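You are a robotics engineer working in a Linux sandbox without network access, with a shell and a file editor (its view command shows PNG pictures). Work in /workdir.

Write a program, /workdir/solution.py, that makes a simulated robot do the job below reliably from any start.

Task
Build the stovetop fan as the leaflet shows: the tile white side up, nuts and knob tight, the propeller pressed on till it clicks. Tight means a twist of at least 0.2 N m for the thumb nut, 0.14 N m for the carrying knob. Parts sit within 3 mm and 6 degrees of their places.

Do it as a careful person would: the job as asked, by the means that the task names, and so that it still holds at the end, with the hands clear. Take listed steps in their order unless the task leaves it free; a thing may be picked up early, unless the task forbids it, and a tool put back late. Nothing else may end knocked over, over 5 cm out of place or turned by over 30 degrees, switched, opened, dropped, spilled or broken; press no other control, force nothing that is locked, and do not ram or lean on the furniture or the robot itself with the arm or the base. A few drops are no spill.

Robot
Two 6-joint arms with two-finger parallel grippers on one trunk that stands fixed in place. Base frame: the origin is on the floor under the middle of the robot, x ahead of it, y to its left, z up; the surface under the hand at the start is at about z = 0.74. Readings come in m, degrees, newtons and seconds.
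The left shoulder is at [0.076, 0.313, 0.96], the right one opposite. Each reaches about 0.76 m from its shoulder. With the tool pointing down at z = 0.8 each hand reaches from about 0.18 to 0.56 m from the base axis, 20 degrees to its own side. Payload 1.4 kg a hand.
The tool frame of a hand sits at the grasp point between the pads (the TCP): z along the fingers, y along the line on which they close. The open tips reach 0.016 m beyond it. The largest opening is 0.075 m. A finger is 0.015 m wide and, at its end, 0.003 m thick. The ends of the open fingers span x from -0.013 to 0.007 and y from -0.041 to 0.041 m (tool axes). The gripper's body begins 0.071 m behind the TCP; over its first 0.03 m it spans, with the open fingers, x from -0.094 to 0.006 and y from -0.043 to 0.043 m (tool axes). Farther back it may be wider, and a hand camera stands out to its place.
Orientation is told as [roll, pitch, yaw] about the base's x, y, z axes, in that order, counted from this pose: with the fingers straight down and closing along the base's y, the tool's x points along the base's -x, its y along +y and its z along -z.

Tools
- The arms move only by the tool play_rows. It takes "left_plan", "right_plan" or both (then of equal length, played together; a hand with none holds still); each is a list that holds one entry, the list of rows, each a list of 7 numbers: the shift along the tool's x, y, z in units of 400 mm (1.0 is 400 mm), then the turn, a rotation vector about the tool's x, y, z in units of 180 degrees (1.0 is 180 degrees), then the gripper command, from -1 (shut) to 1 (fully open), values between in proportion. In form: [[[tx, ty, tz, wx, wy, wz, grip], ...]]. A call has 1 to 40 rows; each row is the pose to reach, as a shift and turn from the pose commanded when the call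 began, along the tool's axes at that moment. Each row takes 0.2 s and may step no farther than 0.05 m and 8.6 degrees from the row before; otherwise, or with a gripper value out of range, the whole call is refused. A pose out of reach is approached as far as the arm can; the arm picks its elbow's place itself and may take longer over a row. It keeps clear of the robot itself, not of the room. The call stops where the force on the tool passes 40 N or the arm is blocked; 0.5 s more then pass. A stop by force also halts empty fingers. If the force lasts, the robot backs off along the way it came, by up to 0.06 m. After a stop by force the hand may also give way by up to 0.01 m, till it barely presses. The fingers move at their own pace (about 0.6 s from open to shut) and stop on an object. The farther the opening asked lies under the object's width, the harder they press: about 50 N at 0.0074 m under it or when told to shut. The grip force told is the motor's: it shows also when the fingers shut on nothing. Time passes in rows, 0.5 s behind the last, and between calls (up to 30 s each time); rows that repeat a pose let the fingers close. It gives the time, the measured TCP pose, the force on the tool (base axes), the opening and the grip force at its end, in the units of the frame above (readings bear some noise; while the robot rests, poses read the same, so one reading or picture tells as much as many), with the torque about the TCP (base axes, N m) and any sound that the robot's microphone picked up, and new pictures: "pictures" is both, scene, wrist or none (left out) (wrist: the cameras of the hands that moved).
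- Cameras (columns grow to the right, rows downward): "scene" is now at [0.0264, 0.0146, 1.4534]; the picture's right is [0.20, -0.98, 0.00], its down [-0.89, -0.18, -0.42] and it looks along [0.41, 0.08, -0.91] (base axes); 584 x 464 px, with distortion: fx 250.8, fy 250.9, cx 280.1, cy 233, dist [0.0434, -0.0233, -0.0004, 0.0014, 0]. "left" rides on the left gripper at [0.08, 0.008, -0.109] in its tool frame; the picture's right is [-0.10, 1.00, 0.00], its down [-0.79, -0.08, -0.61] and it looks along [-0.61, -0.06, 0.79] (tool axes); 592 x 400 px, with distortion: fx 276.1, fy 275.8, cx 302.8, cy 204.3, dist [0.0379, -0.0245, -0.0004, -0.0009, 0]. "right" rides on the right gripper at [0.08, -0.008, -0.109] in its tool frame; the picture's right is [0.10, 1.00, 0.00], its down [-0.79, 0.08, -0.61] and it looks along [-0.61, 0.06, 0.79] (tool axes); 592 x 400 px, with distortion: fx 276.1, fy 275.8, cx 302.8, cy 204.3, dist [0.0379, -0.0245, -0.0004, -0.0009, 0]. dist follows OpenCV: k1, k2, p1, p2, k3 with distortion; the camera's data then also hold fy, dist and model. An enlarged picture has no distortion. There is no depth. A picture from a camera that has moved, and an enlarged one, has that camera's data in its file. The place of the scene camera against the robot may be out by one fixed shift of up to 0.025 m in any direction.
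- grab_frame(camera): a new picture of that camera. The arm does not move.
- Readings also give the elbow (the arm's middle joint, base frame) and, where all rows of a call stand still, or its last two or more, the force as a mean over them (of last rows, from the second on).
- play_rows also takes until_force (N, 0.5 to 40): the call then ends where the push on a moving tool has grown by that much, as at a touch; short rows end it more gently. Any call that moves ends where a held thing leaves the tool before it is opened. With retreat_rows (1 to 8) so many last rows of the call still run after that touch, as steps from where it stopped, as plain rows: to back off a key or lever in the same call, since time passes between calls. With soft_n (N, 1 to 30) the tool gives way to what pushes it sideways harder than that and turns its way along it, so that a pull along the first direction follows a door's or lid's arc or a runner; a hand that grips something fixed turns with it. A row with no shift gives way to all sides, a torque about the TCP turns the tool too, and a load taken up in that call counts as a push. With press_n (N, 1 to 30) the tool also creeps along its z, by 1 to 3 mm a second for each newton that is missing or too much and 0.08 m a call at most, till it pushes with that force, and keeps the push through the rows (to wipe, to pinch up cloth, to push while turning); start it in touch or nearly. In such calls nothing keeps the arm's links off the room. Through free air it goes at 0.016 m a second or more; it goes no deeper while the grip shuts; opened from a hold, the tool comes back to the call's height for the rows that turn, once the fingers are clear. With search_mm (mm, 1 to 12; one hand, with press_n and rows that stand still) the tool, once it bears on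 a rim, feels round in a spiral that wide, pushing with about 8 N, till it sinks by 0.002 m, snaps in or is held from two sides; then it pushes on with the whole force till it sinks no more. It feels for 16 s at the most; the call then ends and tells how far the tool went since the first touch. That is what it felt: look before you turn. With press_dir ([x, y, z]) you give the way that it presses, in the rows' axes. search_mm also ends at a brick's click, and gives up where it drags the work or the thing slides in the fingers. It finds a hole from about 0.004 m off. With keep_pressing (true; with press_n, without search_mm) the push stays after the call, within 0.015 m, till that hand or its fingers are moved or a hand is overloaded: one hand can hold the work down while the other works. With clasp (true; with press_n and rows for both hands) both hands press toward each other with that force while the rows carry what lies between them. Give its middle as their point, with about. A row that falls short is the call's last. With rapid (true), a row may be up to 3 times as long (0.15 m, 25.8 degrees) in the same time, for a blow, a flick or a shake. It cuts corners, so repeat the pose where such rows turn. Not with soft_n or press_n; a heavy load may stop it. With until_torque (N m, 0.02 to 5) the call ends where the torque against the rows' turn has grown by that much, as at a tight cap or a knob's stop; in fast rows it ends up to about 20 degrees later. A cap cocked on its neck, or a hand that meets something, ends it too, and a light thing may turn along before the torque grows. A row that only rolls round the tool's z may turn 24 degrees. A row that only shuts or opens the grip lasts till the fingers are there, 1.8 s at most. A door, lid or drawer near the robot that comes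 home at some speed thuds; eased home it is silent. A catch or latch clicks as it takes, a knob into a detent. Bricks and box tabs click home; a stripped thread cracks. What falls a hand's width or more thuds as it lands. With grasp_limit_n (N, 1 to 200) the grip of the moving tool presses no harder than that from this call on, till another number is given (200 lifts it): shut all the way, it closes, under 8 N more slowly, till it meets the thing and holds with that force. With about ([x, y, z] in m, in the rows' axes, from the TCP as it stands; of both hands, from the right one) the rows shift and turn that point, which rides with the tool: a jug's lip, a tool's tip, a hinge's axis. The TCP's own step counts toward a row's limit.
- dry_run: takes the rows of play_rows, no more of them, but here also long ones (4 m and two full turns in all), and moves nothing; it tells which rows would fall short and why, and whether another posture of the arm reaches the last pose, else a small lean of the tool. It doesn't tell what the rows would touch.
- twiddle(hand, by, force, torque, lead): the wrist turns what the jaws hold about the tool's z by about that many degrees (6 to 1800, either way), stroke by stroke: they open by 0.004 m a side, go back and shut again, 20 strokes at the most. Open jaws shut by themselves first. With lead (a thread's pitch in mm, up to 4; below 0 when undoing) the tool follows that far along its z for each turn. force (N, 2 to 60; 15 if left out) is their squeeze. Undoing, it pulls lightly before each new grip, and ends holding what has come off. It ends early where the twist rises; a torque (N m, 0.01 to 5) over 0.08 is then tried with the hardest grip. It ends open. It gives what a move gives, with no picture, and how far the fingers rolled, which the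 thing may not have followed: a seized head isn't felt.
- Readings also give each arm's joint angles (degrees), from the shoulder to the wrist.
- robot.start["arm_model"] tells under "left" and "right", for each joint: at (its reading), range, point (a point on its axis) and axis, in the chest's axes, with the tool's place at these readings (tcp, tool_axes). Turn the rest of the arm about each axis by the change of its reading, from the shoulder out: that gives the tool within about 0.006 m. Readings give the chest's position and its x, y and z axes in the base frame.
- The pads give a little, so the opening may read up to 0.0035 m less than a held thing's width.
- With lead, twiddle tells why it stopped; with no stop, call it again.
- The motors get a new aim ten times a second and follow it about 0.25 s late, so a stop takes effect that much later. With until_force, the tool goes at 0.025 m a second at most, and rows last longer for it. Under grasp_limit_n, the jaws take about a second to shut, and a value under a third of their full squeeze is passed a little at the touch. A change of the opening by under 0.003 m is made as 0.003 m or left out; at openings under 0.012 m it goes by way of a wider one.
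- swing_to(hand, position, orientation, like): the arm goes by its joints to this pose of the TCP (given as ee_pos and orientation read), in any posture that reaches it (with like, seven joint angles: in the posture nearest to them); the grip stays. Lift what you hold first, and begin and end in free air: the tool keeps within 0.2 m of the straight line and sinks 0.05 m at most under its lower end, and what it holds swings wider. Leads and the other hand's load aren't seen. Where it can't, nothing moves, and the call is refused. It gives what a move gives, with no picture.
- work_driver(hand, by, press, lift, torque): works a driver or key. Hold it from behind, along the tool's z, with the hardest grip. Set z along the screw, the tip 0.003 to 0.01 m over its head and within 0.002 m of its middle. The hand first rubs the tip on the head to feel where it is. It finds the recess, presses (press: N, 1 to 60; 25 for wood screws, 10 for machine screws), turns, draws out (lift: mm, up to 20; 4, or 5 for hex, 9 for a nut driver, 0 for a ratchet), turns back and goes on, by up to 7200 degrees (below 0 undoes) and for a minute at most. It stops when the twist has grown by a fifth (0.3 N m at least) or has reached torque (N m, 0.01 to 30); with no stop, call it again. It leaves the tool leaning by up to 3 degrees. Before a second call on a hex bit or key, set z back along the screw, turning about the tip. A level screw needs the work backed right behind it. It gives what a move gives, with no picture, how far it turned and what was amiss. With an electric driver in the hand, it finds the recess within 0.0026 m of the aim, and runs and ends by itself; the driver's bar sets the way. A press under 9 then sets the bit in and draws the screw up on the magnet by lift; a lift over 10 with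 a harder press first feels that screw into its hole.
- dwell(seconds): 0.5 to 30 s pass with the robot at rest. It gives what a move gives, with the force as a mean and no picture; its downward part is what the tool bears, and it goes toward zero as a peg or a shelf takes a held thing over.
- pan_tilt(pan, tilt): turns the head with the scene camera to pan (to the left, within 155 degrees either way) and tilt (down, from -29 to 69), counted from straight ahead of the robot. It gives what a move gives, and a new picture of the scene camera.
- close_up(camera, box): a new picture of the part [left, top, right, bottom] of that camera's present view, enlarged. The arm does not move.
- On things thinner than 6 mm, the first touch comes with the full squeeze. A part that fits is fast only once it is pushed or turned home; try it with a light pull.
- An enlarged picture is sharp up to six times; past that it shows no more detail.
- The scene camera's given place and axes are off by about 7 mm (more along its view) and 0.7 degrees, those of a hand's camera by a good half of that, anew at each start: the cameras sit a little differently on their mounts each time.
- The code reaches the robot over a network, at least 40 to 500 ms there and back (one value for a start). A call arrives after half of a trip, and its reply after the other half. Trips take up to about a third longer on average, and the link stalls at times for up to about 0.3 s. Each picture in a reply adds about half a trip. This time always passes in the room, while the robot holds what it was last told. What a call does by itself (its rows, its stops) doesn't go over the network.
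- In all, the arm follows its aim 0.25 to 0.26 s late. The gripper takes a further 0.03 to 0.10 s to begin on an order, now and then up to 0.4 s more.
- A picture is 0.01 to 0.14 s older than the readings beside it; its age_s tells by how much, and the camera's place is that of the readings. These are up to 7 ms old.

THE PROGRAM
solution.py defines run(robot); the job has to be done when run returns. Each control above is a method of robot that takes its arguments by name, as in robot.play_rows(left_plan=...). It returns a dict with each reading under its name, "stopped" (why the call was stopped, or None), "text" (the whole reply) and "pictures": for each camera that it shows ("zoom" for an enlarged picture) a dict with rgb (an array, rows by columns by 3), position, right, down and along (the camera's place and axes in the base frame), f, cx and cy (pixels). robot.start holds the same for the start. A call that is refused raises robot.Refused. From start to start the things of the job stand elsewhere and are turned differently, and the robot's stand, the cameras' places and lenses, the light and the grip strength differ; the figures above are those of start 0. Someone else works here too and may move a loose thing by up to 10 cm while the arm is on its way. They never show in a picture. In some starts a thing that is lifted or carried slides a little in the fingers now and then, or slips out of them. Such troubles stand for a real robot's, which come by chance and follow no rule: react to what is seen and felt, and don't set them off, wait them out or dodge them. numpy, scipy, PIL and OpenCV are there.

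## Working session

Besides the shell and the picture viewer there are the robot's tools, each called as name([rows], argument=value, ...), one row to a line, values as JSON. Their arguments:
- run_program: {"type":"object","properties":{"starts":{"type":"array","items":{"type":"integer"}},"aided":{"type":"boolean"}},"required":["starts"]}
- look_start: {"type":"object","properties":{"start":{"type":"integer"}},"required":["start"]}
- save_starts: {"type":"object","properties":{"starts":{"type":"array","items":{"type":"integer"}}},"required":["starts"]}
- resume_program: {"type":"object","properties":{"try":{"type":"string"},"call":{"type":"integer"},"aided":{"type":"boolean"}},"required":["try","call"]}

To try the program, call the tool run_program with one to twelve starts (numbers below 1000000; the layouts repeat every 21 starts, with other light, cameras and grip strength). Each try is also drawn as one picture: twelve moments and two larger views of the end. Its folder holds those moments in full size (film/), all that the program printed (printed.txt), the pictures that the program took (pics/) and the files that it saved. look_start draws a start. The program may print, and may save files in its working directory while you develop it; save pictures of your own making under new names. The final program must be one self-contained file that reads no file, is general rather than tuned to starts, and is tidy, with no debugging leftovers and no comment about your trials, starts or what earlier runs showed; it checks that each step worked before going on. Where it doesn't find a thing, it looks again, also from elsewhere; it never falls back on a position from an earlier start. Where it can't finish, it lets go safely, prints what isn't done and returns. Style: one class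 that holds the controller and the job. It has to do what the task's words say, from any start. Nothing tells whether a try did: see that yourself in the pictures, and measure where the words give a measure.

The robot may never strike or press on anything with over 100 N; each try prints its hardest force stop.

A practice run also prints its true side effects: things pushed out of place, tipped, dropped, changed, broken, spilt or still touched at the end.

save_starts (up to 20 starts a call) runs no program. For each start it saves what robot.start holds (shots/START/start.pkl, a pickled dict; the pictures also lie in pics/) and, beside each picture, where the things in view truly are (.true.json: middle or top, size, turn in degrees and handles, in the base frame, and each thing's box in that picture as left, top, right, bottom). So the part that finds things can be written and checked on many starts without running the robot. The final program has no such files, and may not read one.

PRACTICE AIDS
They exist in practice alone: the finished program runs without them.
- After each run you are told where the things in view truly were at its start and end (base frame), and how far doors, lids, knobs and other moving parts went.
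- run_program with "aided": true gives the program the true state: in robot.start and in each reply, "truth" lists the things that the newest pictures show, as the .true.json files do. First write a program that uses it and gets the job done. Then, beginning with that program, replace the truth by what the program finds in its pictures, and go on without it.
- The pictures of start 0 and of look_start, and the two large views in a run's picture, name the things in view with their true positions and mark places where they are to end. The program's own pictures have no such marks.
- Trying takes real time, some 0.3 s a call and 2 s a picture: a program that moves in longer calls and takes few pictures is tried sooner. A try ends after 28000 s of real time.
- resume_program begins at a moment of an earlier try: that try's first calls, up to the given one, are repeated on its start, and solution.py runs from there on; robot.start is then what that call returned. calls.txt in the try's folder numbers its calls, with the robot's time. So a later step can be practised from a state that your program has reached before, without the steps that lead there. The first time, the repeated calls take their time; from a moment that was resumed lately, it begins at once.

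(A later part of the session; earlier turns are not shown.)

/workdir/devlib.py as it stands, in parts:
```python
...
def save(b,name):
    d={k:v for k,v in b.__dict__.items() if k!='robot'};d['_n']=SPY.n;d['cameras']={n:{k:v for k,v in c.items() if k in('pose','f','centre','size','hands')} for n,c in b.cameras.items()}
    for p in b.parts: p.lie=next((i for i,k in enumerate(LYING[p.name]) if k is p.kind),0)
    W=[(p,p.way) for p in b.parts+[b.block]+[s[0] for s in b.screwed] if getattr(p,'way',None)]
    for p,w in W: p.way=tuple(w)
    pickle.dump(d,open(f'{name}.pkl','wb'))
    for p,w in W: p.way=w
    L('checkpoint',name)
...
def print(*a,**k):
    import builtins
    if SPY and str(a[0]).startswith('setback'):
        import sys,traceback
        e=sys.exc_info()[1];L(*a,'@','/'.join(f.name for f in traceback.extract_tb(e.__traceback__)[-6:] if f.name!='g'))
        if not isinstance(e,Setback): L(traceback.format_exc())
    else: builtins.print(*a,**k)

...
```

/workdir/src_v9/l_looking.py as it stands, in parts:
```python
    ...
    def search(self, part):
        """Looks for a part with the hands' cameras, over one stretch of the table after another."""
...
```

```bash
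cd /workdir && grep -l "pop'\|thud'\|'snap'," runs/0[5-7]*_start*/log.txt; for f in $(grep -l "pop'" runs/07[1-4]_start*/log.txt); do echo == $f; grep -v "  fit \|    mv " $f | grep -B12 -A10 "pop'" | cut -c1-250; done; grep -B4 -A3 "thud'\|'snap'," runs/07[1-4]_start*/log.txt | cut -c1-260
```

```text
runs/069_start12/log.txt
runs/071_start6/log.txt
runs/073_start20/log.txt
runs/073_start23/log.txt
runs/074_start37/log.txt
== runs/071_start6/log.txt
[1868 3065s] WATCH propeller [ 0.49 -0.72  3.15] tilt [ 3.8 -3.6] yaw -171.5 q 0.68 fan [341.4  11.8 735.3] [-1.4 -1. ]
[1868 3065s] BRACE
[1881 3095s] SQUEEZE 4 None [-1.6 -3.  -0.5] [-0.4  0.8  1.1] [-19.9   3.2 114.4]
[1882 3097s] SQUEEZE 8 None [ 2.3 -7.2 -0.1] [-0.9  4.4  0.7] [-19.2   4.2 112.3]
[1883 3100s] SQUEEZE 12 None [-0.1 -7.1  0. ] [-1.6  7.9  1.2] [-18.9   4.3 111.1]
[1884 3103s] SQUEEZE 16 None [ 1.1 -9.6  0. ] [-2.3 10.8  0.3] [-17.7   4.8 108.5]
[1885 3106s] SQUEEZE 20 None [  0.1 -13.8  -0.6] [-2.7 16.2  1. ] [-17.6   5.7 106.1]
[1886 3108s] SQUEEZE 24 None [ -2.1 -16.9   0.2] [-2.5 19.   0.8] [-17.4   6.3 103.9]
[1887 3111s] ODD play_rows {'heard': 'snap'}
[1887 3111s] SQUEEZE 28 snap [ -0.3 -19.1  -0.4] [-3.2 22.2 -1. ] [-16.8   6.4 103.1]
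[1888 3114s] SQUEEZE 14.0 None [  0.  -10.1  -0.3] [-2.5 10.6 -0.5] [-19.1   4.3 106.8]
[1889 3117s] SQUEEZE 0 None [ 2.7 -0.2  0.9] [-0.8  0.2  2.9] [-21.    1.9 112.4]
[1891 3119s] ODD play_rows {'heard': 'pop'}
[1901 3144s] MEASURE propeller [-0.25  1.12 -0.93 -1.3   1.58 90.48]
[1902 3144s] TRUE the propeller [0.352, -0.009, 0.791] 3.0 therm -0,-58,15 y151 t0 | tile -1,-0,79 y-89 t0 | block -1,-2,134 y0 t0 | motor -0,-47,138 y0 t92 | space -61,-1,79 y-49 t0 | space 59,0,79 y-36 t0 | nut -60,-0,98 y154 t0 | knob -1,1,190 y-1
[1902 3144s] checkpoint s11
[1902 3144s] DONE cpu 298
[1906 3156s] TRUE end [0.352, -0.009, 0.791] 3.0 therm -0,-58,15 y151 t0 | tile -1,-0,79 y-89 t0 | block -1,-2,134 y0 t0 | motor -0,-47,138 y0 t92 | space -61,-1,79 y-49 t0 | space 59,0,79 y-36 t0 | nut -60,-0,98 y154 t0 | knob -1,1,190 y-135 t0 | pr
== runs/074_start37/log.txt
[1443 2397s] WATCH propeller [ 0.9  -0.6   3.63] tilt [4.4 2. ] yaw 27.1 q 0.66 fan [376.2  42.4 737. ] [-0.5 -0.2]
[1443 2397s] BRACE
[1456 2425s] SQUEEZE 4 None [ 0.3 -2.4 -0.6] [-0.4  2.9  0.5] [-38.8   3.  106.4]
[1457 2428s] SQUEEZE 8 None [ 0.1 -5.7  1.1] [-1.4  4.4 -0.5] [-37.8   3.1 104.8]
[1458 2430s] SQUEEZE 12 None [-0.7 -7.  -0.7] [1.  7.6 0.3] [-36.8   3.4 102.9]
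[1459 2433s] SQUEEZE 16 None [ -0.9 -10.5  -1.5] [ 1.9 12.3 -0.3] [-35.9   3.3 100.5]
[1460 2436s] SQUEEZE 20 None [ -2.  -14.4  -1.1] [ 2.7 15.   0.9] [-35.1   3.4  99.4]
[1461 2438s] SQUEEZE 24 None [ -3.3 -16.3  -1.2] [ 0.3 17.1 -1.3] [-34.6   4.   97.9]
[1462 2441s] ODD play_rows {'heard': 'snap'}
[1462 2441s] SQUEEZE 28 snap [ -3.2 -21.4  -2. ] [ 2.3 21.5 -0.4] [-33.9   3.1  96.2]
[1463 2444s] SQUEEZE 14.0 None [-2.  -9.7 -1.1] [ 2.1 10.1 -0.8] [-35.9   3.2  99.5]
[1464 2446s] SQUEEZE 0 None [-0.4  1.   0.9] [-0.6 -3.7  0.3] [-39.3   2.6 105.8]
[1466 2448s] ODD play_rows {'heard': 'pop'}
[1477 2471s] MEASURE propeller [-0.58 -0.88  0.16  0.7  -1.87 72.14]
[1478 2471s] TRUE the propeller [0.366, 0.023, 0.791] -8.0 therm 1,-58,15 y151 t0 | tile -1,-0,79 y-90 t0 | block 1,-3,134 y0 t0 | motor 1,-48,138 y0 t92 | space -60,-1,79 y-155 t0 | space 60,-1,79 y100 t0 | nut -60,-1,98 y148 t0 | knob 1,-0,190 y-89
[1478 2471s] checkpoint s12
[1478 2471s] STEP 13 the last check of the nuts cpu 244
[1478 2471s] RETIGHTEN
[1527 2540s] TIGHTEN right 7 (0.43,) 0.43 T [0.37 0.49] fan [352.35   8.95] -45.2 hand [ -0.54   1.11   0.07 -29.21]
[1561 2582s] TIGHTEN right 5 (0.43,) 0.44 T [0.42 0.46] fan [346.06   8.57] -44.3 hand [ -1.78   1.47  -2.12 -19.81]
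[1563 2584s] TRUE the last check of the nuts [0.331, -0.003, 0.791] -45.0 therm 1,-57,15 y151 t0 | tile 0,-0,79 y-90 t0 | block 1,-4,134 y0 t0 | motor 1,-48,138 y0 t92 | space 60,-1,79 y99 t0 | nut -59,-0,98 y147 t0 | nut 60,1,98 y-140 t0 | knob 1,-0
[1563 2584s] checkpoint s13
[1563 2584s] DONE cpu 257
runs/073_start20/log.txt-[1386 2492s] ODD play_rows {'stops so far': '1, the hardest at 40 N'}
runs/073_start20/log.txt-[1386 2492s] SQUEEZE 20 None [ -2.  -13.6  -0.7] [ 0.5 14.  -0.6] [-37.9  -0.8 102.9]
runs/073_start20/log.txt-[1387 2495s] ODD play_rows {'stops so far': '1, the hardest at 40 N'}
runs/073_start20/log.txt-[1387 2495s] SQUEEZE 24 None [ -1.7 -16.1  -1.6] [ 0.9 17.1 -1. ] [-36.8   0.2 101.6]
runs/073_start20/log.txt:[1388 2498s] ODD play_rows {'heard': 'snap', 'stops so far': '1, the hardest at 40 N'}
runs/073_start20/log.txt-[1388 2498s] SQUEEZE 28 snap [ -2.9 -20.3   0.6] [ 3.1 22.1  0.2] [-35.5   1.2  99.6]
runs/073_start20/log.txt-[1389 2500s] ODD play_rows {'stops so far': '1, the hardest at 40 N'}
runs/073_start20/log.txt-[1389 2500s] SQUEEZE 14.0 None [-2.2 -9.5 -1.1] [ 4.  10.4  0.5] [-38.6  -1.7 103.7]
--
runs/073_start23/log.txt-[1039 1789s] WATCH knob [ 1.05 -0.01 -3.58] tilt [-0.2  0.3] yaw -59.6 q 0.69 fan [341.8  20.8 740.8] [0.4 0.2]
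runs/073_start23/log.txt-[1041 1789s]   fit fan q=0.68 at [341.8   20.71 740.77] yaw -49.1 tilt 0.4 d [ 0.03 -0.07  0.   -0.01 -0.01 -0.03]
runs/073_start23/log.txt-[1041 1789s]   fit knob q=0.71 at [342.01  20.36 921.83] yaw -108.7 tilt 1.0 d [ 0.07  0.1  -0.06  0.28 -0.17 -0.01]
runs/073_start23/log.txt-[1041 1789s] WATCH knob [ 1.2  -0.02 -0.45] tilt [-0.6  0.3] yaw -59.6 q 0.71 fan [341.8  20.7 740.8] [0.4 0.1]
runs/073_start23/log.txt:[1043 1792s] ODD play_rows {'heard': 'thud'}
runs/073_start23/log.txt-[1044 1795s]     mv l  d [-0.   0.4 -9.8  9.3 -0.  -0. ] err [-0.07  0.24 -1.56  0.62 -0.04 -0.06] mm [ 2.2 -1.6  5.1] F [-1.2  1.1 -0.9] sag [-0.   0.8  0.2  0.4 -0.7  0.1]
runs/073_start23/log.txt-[1046 1795s]   fit fan q=0.66 at [342.    21.66 740.74] yaw -48.8 tilt 0.3 d [-0.59  0.77 -0.02  0.06  0.2   0.25]
runs/073_start23/log.txt-[1047 1799s]     mv l  d [-18.3 -19.7  33.  -15.4 -27.1 -61.3] err [-0.12 -0.23 -0.27 -0.12  0.66  0.27] mm [2.5 1.7 2.2] F [-1.3  0.1 -0.6] sag [-0.1  0.7  0.   0.4 -0.3  0.2]
```

```bash
cd /workdir && python3 - <<'EOF'
import glob,re
for d in sorted(glob.glob('runs/07[1-4]_start*')):
    L=open(d+'/log.txt').readlines()
    ms=[l for l in L if 'MEASURE propeller' in l]
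    if not ms: continue
    tr=[(re.search(r'motor (\S+)',l),re.search(r'prope (\S+) y(\S+) t(\S+)',l)) for l in L if re.search('TRUE (the propeller|the last|end)',l)]
    sq=[l for l in L if 'SQUEEZE' in l]
    w=[l for l in L if 'WATCH propeller' in l][-1]
    pk=[l for l in L if 'PICK propeller' in l][-1]
    print(d[5:],'POP' if any("'pop'" in l for l in L) else '   ',ms[-1].split('propeller')[1].strip()[:38],[(a and a.group(1),b and b.group(1)) for a,b in tr[:2]],sq[-3].split()[3],sq[-1].split('None')[1].strip()[:40],re.search(r'tilt \[.*?\]',w).group(0),re.search(r"\d+, -?\d+\)",pk).group(0))
EOF
sed -n '/SQUEEZE 0 None/,/MEASURE/p' runs/074_start37/log.txt | cut -c1-220
```

```text
071_start0     [-0.26 -0.87 -0.72  1.79 -0.54  2.14] [('0,-49,138', '0,-73,137'), ('0,-49,138', '0,-73,137')] 28 [0.8 2.4 0.1] [-0.4  0.9  2.9] [-19.4    tilt [2.5 1.9] 105, -10)
071_start11     [ 0.63  0.49 -0.97 -0.06  1.65  0.41] [('0,-47,138', '0,-71,137'), ('0,-47,138', '0,-71,137')] 32 [ 0.9 -0.2  0.3] [-0.1 -0.8  0.5] [-24.7 tilt [-0.9  2.6] 225, -10)
071_start2     [-0.87 -0.1  -0.25  0.12 -1.82  0.96] [('-1,-49,138', '-1,-73,137'), ('-1,-49,138', '-1,-73,137')] 28 [-0.1 -0.6  0.8] [ 1.4 -0.6 -0.2] [-21.  tilt [1. 1.] 30, -10)
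071_start3     [-0.04  0.37  0.07 -1.66  0.17  1.31] [('1,-48,138', '1,-72,137'), ('1,-48,138', '1,-72,137')] 28 [-0.5  0.1  1.9] [ 0.   0.1 -0.1] [-22.1 tilt [2.8 1.2] 270, -10)
071_start4     [-1.05  0.25 -1.06 -0.45 -1.54  1.42] [('-0,-48,138', '0,-72,137'), ('-0,-48,138', '0,-72,137')] 24 [ 0.   1.  -0.5] [-0.1 -0.1  1.3] [-23.1 tilt [2.3 3.4] 30, -10)
071_start6 POP [-0.25  1.12 -0.93 -1.3   1.58 90.48] [('-0,-47,138', '-1,-72,137'), ('-0,-47,138', '-1,-72,137')] 28 [ 2.7 -0.2  0.9] [-0.8  0.2  2.9] [-21.  tilt [ 3.8 -3.6] 240, -20)
071_start8     [-0.51 -0.6  -0.53  1.66 -0.5   1.27] [('1,-49,138', '1,-73,137'), ('1,-49,138', '1,-73,137')] 28 [0.2 3.7 0.5] [ 1.4 -2.  -0.3] [-19.9  - tilt [2.7 1.4] 105, -10)
071_start9     [-0.75  0.18 -0.62 -0.4  -1.72  2.42] [('0,-48,138', '0,-72,137'), ('0,-48,138', '0,-72,137')] 28 [-1.1  2.1  0.2] [ 1.2 -1.2  0.7] [-20.8 tilt [2.4 1.7] 0, -10)
072_start13     [ 2.17  0.45 -0.18 -0.98  2.28  0.78] [('-1,-49,138', '0,-73,138'), ('-1,-49,138', '0,-73,138')] 28 [-0.2  1.   1.2] [ 1.6 -2.1  0.9] [-26.7 tilt [2.5 0.8] 165, -10)
072_start14     [-0.43 -0.31 -0.39  1.79 -0.48  2.14] [('1,-48,138', '1,-72,137'), ('1,-48,138', '1,-72,137')] 28 [ 0.2 -1.3  2.5] [-0.5 -0.6  0. ] [-19.3 tilt [3.2 2.1] 90, -10)
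072_start16     [-0.39  0.9  -0.06 -0.48 -1.75  0.71] [('0,-48,138', '0,-72,137'), ('0,-48,138', '0,-72,137')] 28 [ 1.5  2.3 -0.6] [ 0.3 -1.2  0.9] [-18.2 tilt [1.6 1.5] 0, -10)
072_start17     [-0.79  0.04 -1.15 -0.58 -1.69  0.89] [('-1,-47,138', '-2,-72,137'), ('-1,-47,138', '-2,-72,137')] 24 [-0.9 -0.1  0.1] [ 1.4 -1.1  0. ] [-18.9 tilt [1.4 1.3] 45, -10)
072_start19     [ 0.96 -0.31 -0.71  0.18  1.47  1.26] [('1,-49,138', '1,-73,137'), ('1,-49,138', '1,-73,137')] 28 [ 1.1  2.4 -1.2] [ 0.  -1.8  0.7] [-22.8 tilt [1.7 2.2] 210, -10)
072_start22     [-0.98  0.01 -1.27 -0.21 -1.7   1.2 ] [('0,-48,138', '1,-72,137'), ('0,-48,138', '1,-72,137')] 28 [ 2.8  1.5 -0.1] [-1.2 -1.2  0.7] [-19.9 tilt [1.3 2.3] 30, -10)
072_start26     [ 0.7  -0.27 -0.81  0.26  1.45  1.89] [('0,-49,138', '0,-73,137'), ('0,-49,138', '0,-73,137')] 28 [ 1.   1.4 -1.2] [ 0.2 -0.9  0.1] [-26.7 tilt [1.6 1.6] 210, -10)
072_start31     [-0.34  0.84 -0.63 -2.12  0.58 -0.95] [('0,-48,138', '0,-72,137'), ('0,-48,138', '0,-72,137')] 28 [-0.5  4.7 -0.6] [-1.3 -1.8  0.2] [-20.3 tilt [3.9 1.9] 270, -10)
073_start18     [ 0.79  0.59  0.12 -1.84  0.02  0.28] [('0,-47,138', '1,-72,137'), ('0,-47,138', '-0,-72,137')] 28 [ 0.1 -0.7  0.5] [0.9 3.9 4.1] [-43.3    tilt [-0.4  0.4] 240, -10)
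073_start20     [-0.69 -1.23 -0.22  1.87 -1.73 90.02] [('-1,-49,138', '-1,-72,137'), ('-1,-48,138', '-2,-72,137')] 28 [-1.2  0.8  0.2] [-1.5 -3.4  0. ] [-41.6 tilt [-1.4  1. ] 60, -10)
073_start21     [-0.56 -1.13  0.09  2.02 -0.37 -0.22] [('1,-48,138', '1,-71,137'), ('1,-47,138', '2,-72,137')] 28 [-0.6  1.3  1.2] [-0.9  0.   0.9] [-40.5 tilt [-0.6  0.4] 60, -10)
073_start23     [ 0.76 -0.53  0.85  0.42  1.95  1.41] [('1,-49,138', '1,-73,137'), ('-0,-48,138', '0,-72,137')] 28 [ 0.1 -0.9  0.4] [-0.4 -0.9  0.9] [-34.3 tilt [-1.2  0.9] 195, -10)
073_start24     [ 0.76 -0.67  0.23  0.67  1.93  1.7 ] [('0,-48,138', '-1,-72,137'), ('0,-48,138', '0,-72,137')] 28 [ 0.3  0.7 -0.1] [ 2.1 -1.6 -0.2] [-39.4 tilt [-1.8  1.6] 180, -10)
073_start25     [ 0.47 -0.52  0.54  0.33  1.74  1.57] [('1,-48,138', '2,-72,137'), ('1,-48,138', '1,-71,137')] 28 [-0.8 -0.6  1.9] [-1.6 -0.4  1. ] [-40.9 tilt [-1.4  1.3] 195, -10)
073_start27     [ 0.45  0.49  0.67 -1.71 -0.1   0.99] [('-1,-48,138', '0,-72,137'), ('-1,-48,138', '-1,-72,137')] 28 [-0.4  0.4  1.3] [-0.2 -2.5 -0.1] [-34.  tilt [-0.8  0.9] 240, -10)
073_start28     [ 0.6   1.23 -0.59 -2.05  0.4   0.22] [('1,-48,138', '0,-72,137'), ('-0,-48,138', '-0,-72,137')] 28 [ 0.9 -0.4 -0.1] [ 0.2 -0.9 -0.3] [-37.7 tilt [-0.5  0.7] 255, -10)
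073_start33     [ 0.3   0.84 -0.02 -1.91  0.45  0.34] [('1,-48,138', '1,-72,137'), ('-0,-47,138', '0,-72,137')] 28 [-0.2  0.1  0.7] [-0.1 -0.5  1. ] [-39.4 tilt [-0.1  1.5] 270, -10)
073_start34     [ 0.76  1.21 -0.54 -1.86  0.78  0.35] [('-1,-47,138', '0,-71,137'), ('0,-47,138', '-0,-72,137')] 28 [ 1.8 -0.1  0.6] [-0.6 -0.6  1.7] [-40.5 tilt [-2.2  1.3] 255, -10)
073_start36     [-0.78 -0.66  0.02  2.19  0.16 -0.64] [('-1,-47,138', '-1,-71,137'), ('-0,-47,138', '-1,-72,137')] 28 [-0.1  1.4 -0.3] [-0.9 -0.9  0.7] [-41.7 tilt [-0.9  0.6] 75, -20)
073_start38     [ 0.86 -0.89 -0.04  0.65  2.08  1.15] [('0,-48,138', '-1,-72,137'), ('-0,-47,138', '-0,-72,137')] 24 [-0.5 -0.3  1.3] [-0.6 -2.   0.7] [-35.3 tilt [-2.   0.6] 180, -10)
074_start29     [-0.46 -0.43  0.21  1.58 -0.94  1.54] [('1,-48,138', '0,-71,137'), ('-1,-47,138', '0,-72,137')] 28 [0.  2.2 0.4] [ 1.2 -1.4 -0.2] [-39.6  - tilt [1.9 2.3] 105, -10)
074_start30     [ 0.78  0.51 -0.63  1.19  1.01 88.94] [('0,-48,138', '1,-71,137'), ('1,-48,138', '-0,-72,137')] 28 [0.8 1.2 0.8] [ 0.6 -2.2  0.4] [-39.3    tilt [4.1 1.3] 150, -10)
074_start32     [-0.34 -1.45 -0.9   1.46 -0.87 -0.01] [('2,-49,138', '1,-72,137'), ('0,-48,138', '1,-72,137')] 28 [-1.3  2.6  0.5] [-0.2  1.6  3.3] [-36.1 tilt [ 6.6 -2.2] 60, -10)
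074_start35     [ 0.36  0.95 -0.04 -1.82  1.11  0.49] [('0,-48,138', '-0,-72,137'), ('0,-48,138', '-0,-72,137')] 28 [ 1.2 -0.8 -1.4] [ 0.6 -2.5 -0.1] [-40.6 tilt [4.1 1.9] 270, -10)
074_start37 POP [-0.58 -0.88  0.16  0.7  -1.87 72.14] [('1,-48,138', '2,-73,137'), ('1,-48,138', '1,-72,137')] 28 [-0.4  1.   0.9] [-0.6 -3.7  0.3] [-39.3 tilt [4.4 2. ] 90, -10)
074_start40     [-0.44 -0.96 -0.54  1.56 -1.41 -0.14] [('1,-47,138', '1,-72,137'), ('0,-47,138', '1,-72,137')] 28 [-0.1  2.7  0.6] [0.9 1.1 3.4] [-43.2    tilt [ 5.4 -0.7] 75, -10)
074_start41     [-0.06 -0.9  -0.45  0.98 -0.51 -0.53] [('2,-49,138', '2,-73,137'), ('1,-49,138', '0,-73,137')] 28 [-0.8  2.   0.1] [ 0.6 -3.   0.2] [-43.3 tilt [ 3.6 -1.1] 45, -10)
074_start42     [-0.68 -0.63 -0.23  1.82 -1.96  1.21] [('1,-49,138', '0,-72,137'), ('1,-48,138', '0,-72,137')] 28 [1.2 0.  1. ] [ 0.5 -0.3  1.1] [-39.5    tilt [4.2 2. ] 90, -10)
074_start43     [-0.57  1.5   0.19 -1.89 -1.35  1.79] [('1,-49,138', '1,-73,137'), ('-0,-48,138', '-0,-72,137')] 28 [-0.4  2.  -1. ] [-0.2  1.1  2.2] [-45.9 tilt [1.8 5. ] 30, -20)
074_start46     [ 0.75 -0.51 -0.57  1.17  1.43  2.47] [('-0,-48,138', '-1,-72,137'), ('0,-47,138', '-0,-72,137')] 24 [1.5 1.  1.4] [-2.4 -0.4  0.5] [-43.4  - tilt [2.6 2.6] 195, -10)
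074_start52     [ 0.42  0.65  0.08 -1.84  0.8   0.32] [('1,-48,138', '1,-72,137'), ('0,-47,138', '1,-71,137')] 24 [0.9 1.4 0.3] [ 1.1 -4.3  0. ] [-38.9    tilt [3.1 2.8] 285, -10)
[1464 2446s] SQUEEZE 0 None [-0.4  1.   0.9] [-0.6 -3.7  0.3] [-39.3   2.6 105.8]
[1466 2448s] ODD play_rows {'heard': 'pop'}
[1469 2453s]     mv r  d [-7.4 -5.8  2.8  8.9 -6.8 -6.6] err [ 0.25 -0.37  0.62 -1.24  0.25  0.52] mm [-1.5  0.8  1.9] F [-0.5  0.1  0.7] sag [ 0.3  0.3 -0.3  0.3  0.4  0.4]
[1470 2456s]     mv l  d [ -6.1   0.6  -6.   20.7  -1.3 -16.4] err [ 0.05 -0.16  0.43  0.1   0.5  -0.16] mm [-2.2  0.9 -1.9] F [-2.8 -1.  -0.5] sag [ 0.1  0.2  0.3 -0.2  0.4  0.2]
[1471 2463s]     mv l  d [-69.7 -35.3   8.9  20.7  68.9  85.1] err [-0.44 -0.7  -0.39  0.44 -0.67 -0.6 ] mm [-0.1  0.1  4.1] F [ 0.2 -0.9  0.1] sag [-0.2 -0.2  0.1  0.   0.1 -0.1]
[1473 2463s]   fit fan q=0.49 at [376.92  42.75 736.26] yaw -7.5 tilt 0.5 d [ 0.74  3.76 -2.86  0.37  0.03  0.92]
[1474 2470s]     mv r  d [ 27.2 -25.  -24.3  83.7  66.1  50.5] err [-0.41  0.95  0.61 -0.61 -0.63 -0.84] mm [-0.4 -1.6 -7.1] F [ 1.  -0.2 -0.8] sag [ 0.3  0.8 -0.  -0.   0.4  0.4]
[1477 2471s]   fit fan q=0.56 at [376.06  41.06 736.71] yaw -6.9 tilt 0.2 d [-0.64 -1.78  0.46 -0.45 -0.02  0.58]
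[1477 2471s]   fit fan q=0.56 at [376.06  41.06 736.7 ] yaw -6.9 tilt 0.2 d [-0.64 -1.79  0.44 -0.04  0.17  0.58]
[1477 2471s]   fit propeller q=0.23 at [  0.3  -57.73 137.19] yaw -2.3 tilt 91.2 d [-0.48 -1.34  0.4   0.35 -1.88 -0.46]
[1477 2471s]   fit propeller q=0.61 at [  0.01 -57.5  137.55] yaw -169.1 tilt 91.9 d [-1.02 -0.26  0.16 -0.02 -1.89 30.14]
[1477 2471s] MEASURE propeller [-0.58 -0.88  0.16  0.7  -1.87 72.14]
```

```bash
cd /workdir && ls runs/074_start37/fits | awk -F_ '$1>=1440&&$1<=1477' | tr '\n' ' '; ls runs/071_start6/fits | awk -F_ '$1>=1865&&$1<=1901' | tr '\n' ' '; grep -h "fit propeller" runs/07[34]_start*/log.txt | grep -E "at \[ *-?[0-9]\.[0-9]* +-5" | awk '{print $5}' | tr '\n' ' '; grep "checkpoint s1[01]" runs/074_start37/log.txt runs/074_start43/log.txt; cat dev_r.py; sed -n 72,84p src/c_parts.py; grep -n -A14 "^def grasp" src/*.py; python3 - <<'EOF'
import glob
from PIL import Image, ImageDraw
fs=[]
for d,a,b in (('074_start37',1443,1443),('071_start6',1868,1868)):
    fs+=[f for f in sorted(glob.glob(f'/workdir/runs/{d}/fits/*propeller*')) if a-4<=int(f.split('/')[-1][:4])<=b][-3:]
im=Image.new('RGB',(3*500,2*400))
for i,f in enumerate(fs):
    a=Image.open(f).convert('RGB');a.thumbnail((500,400));ImageDraw.Draw(a).text((2,2),f[14:],fill='red');im.paste(a,(i%3*500,i//3*400))
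im.save('/workdir/tmp/a.png')
EOF
```

```text
1441_fan0.jpg 1441_fan1.jpg 1443_fan0.jpg 1443_fan1.jpg 1443_propeller0.jpg 1443_propeller1.jpg 1448_fan0.jpg 1448_fan1.jpg 1451_fan0.jpg 1451_fan1.jpg 1454_fan0.jpg 1454_fan1.jpg 1473_fan0.jpg 1473_fan1.jpg 1477_fan0.jpg 1477_fan1.jpg 1477_propeller0.jpg 1477_propeller1.jpg 1866_fan0.jpg 1866_fan1.jpg 1868_fan0.jpg 1868_fan1.jpg 1868_propeller0.jpg 1868_propeller1.jpg 1873_fan0.jpg 1873_fan1.jpg 1876_fan0.jpg 1876_fan1.jpg 1879_fan0.jpg 1879_fan1.jpg 1898_fan0.jpg 1898_fan1.jpg 1901_fan0.jpg 1901_fan1.jpg 1901_propeller0.jpg 1901_propeller1.jpg q=0.63 q=0.57 q=0.57 q=0.64 q=0.54 q=0.54 q=0.63 q=0.67 q=0.64 q=0.67 q=0.64 q=0.62 q=0.58 q=0.58 q=0.60 q=0.57 q=0.57 q=0.54 q=0.54 q=0.61 q=0.58 q=0.58 q=0.23 q=0.61 q=0.61 q=0.56 q=0.56 q=0.57 q=0.57 q=0.56 q=0.56 q=0.57 q=0.57 q=0.65 runs/074_start37/log.txt:[1241 2161s] checkpoint s10
runs/074_start37/log.txt:[1305 2238s] checkpoint s11
runs/074_start43/log.txt:[1187 2154s] checkpoint s10
runs/074_start43/log.txt:[1249 2228s] checkpoint s11
@guarded
def run(robot):
    b=begin(robot,'074_start47/s5.pkl');b.note(robot.start)
    for a in b.arms.values(): a.aim=a.q;b.anchor(a)
    b.block=part(b,'block');b.block.pose=None;b.fallen.add('block');b.survey()
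    whole(b,6,7)


WHITE, BRASS = (.29, -.03, .5), (.52, .6, -.05)
KINDS = {
    "foot": kind(foot_shape(), (.33, -.04, -.85), (.15, .12, .3), 110, (0, -8, 40), 360,
                 51.4, (0, 0, 70), 50, (0, 180), (-4, 0, 3), weight=5.5, stand_off=1 / 3),
    "propeller": kind(propeller_shape(), BRASS, (.15, .2, .45), 150, (0, 0, 8), 90, 20.8, (0, 0, 21), 13),
    "block": kind(block_shape(), (.36, .07, .05), (.15, .15, .3), 100, (0, 0, 35), 360,
                  49.8, (0, 0, 79), 70, (0, 90, 180, 270), (-2, 0, 7), widest=51.8, weight=3),
    "motor": kind(motor_shape(), (1.07, .08, -.5), (.25, .15, .4), 34, (0, -14, 20), 360,
                  30, (0, -18, 15), 4, (90,), (0, 0, 10), widest=38),
    "tile": kind(union(prism(square(20.1), 9.5, 10.2, 1.5, bottom=0, sides=0, cue=LIGHT),
                       prism(square(19.8), 0.3, 6.6, 1.5, top=0, cue=WARM), solid(square(19), 6, 9.5)),
src/c_parts.py:134:def grasp(kind, way):
src/c_parts.py-135-    """The tool's pose in a part's frame when it grips the part."""
src/c_parts.py-136-    spot = shift(*kind.grip) @ turn(Z, way.azimuth) @ shift(-kind.stand_off * way.tilt)
src/c_parts.py-137-    pose = spot @ pointing(0, way.tilt) @ shift(*-kind.pad)
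src/c_parts.py-138-    return shift(z=max(0, kind.floor - apply(pose, [[7, 0, 16], [-4.3, 0, 16]])[:, 2].min())) @ pose
src/c_parts.py-139-
src/c_parts.py-140-
src/c_parts.py-141-def centred(in_hand, hold):
src/c_parts.py-142-    """A part's pose in the hand once the pads have drawn it to their middle and square to them."""
src/c_parts.py-143-    return from_twist(to_twist(in_hand @ hold) * [1, 0, 1, 0, 1, 0]) @ inv(hold)
src/c_parts.py-144-
src/c_parts.py-145-
src/c_parts.py-146-def backed(tool):
src/c_parts.py-147-    """The pose from which the tool comes to a grip."""
src/c_parts.py-148-    return shift(z=20) @ tool @ shift(z=-20)
```

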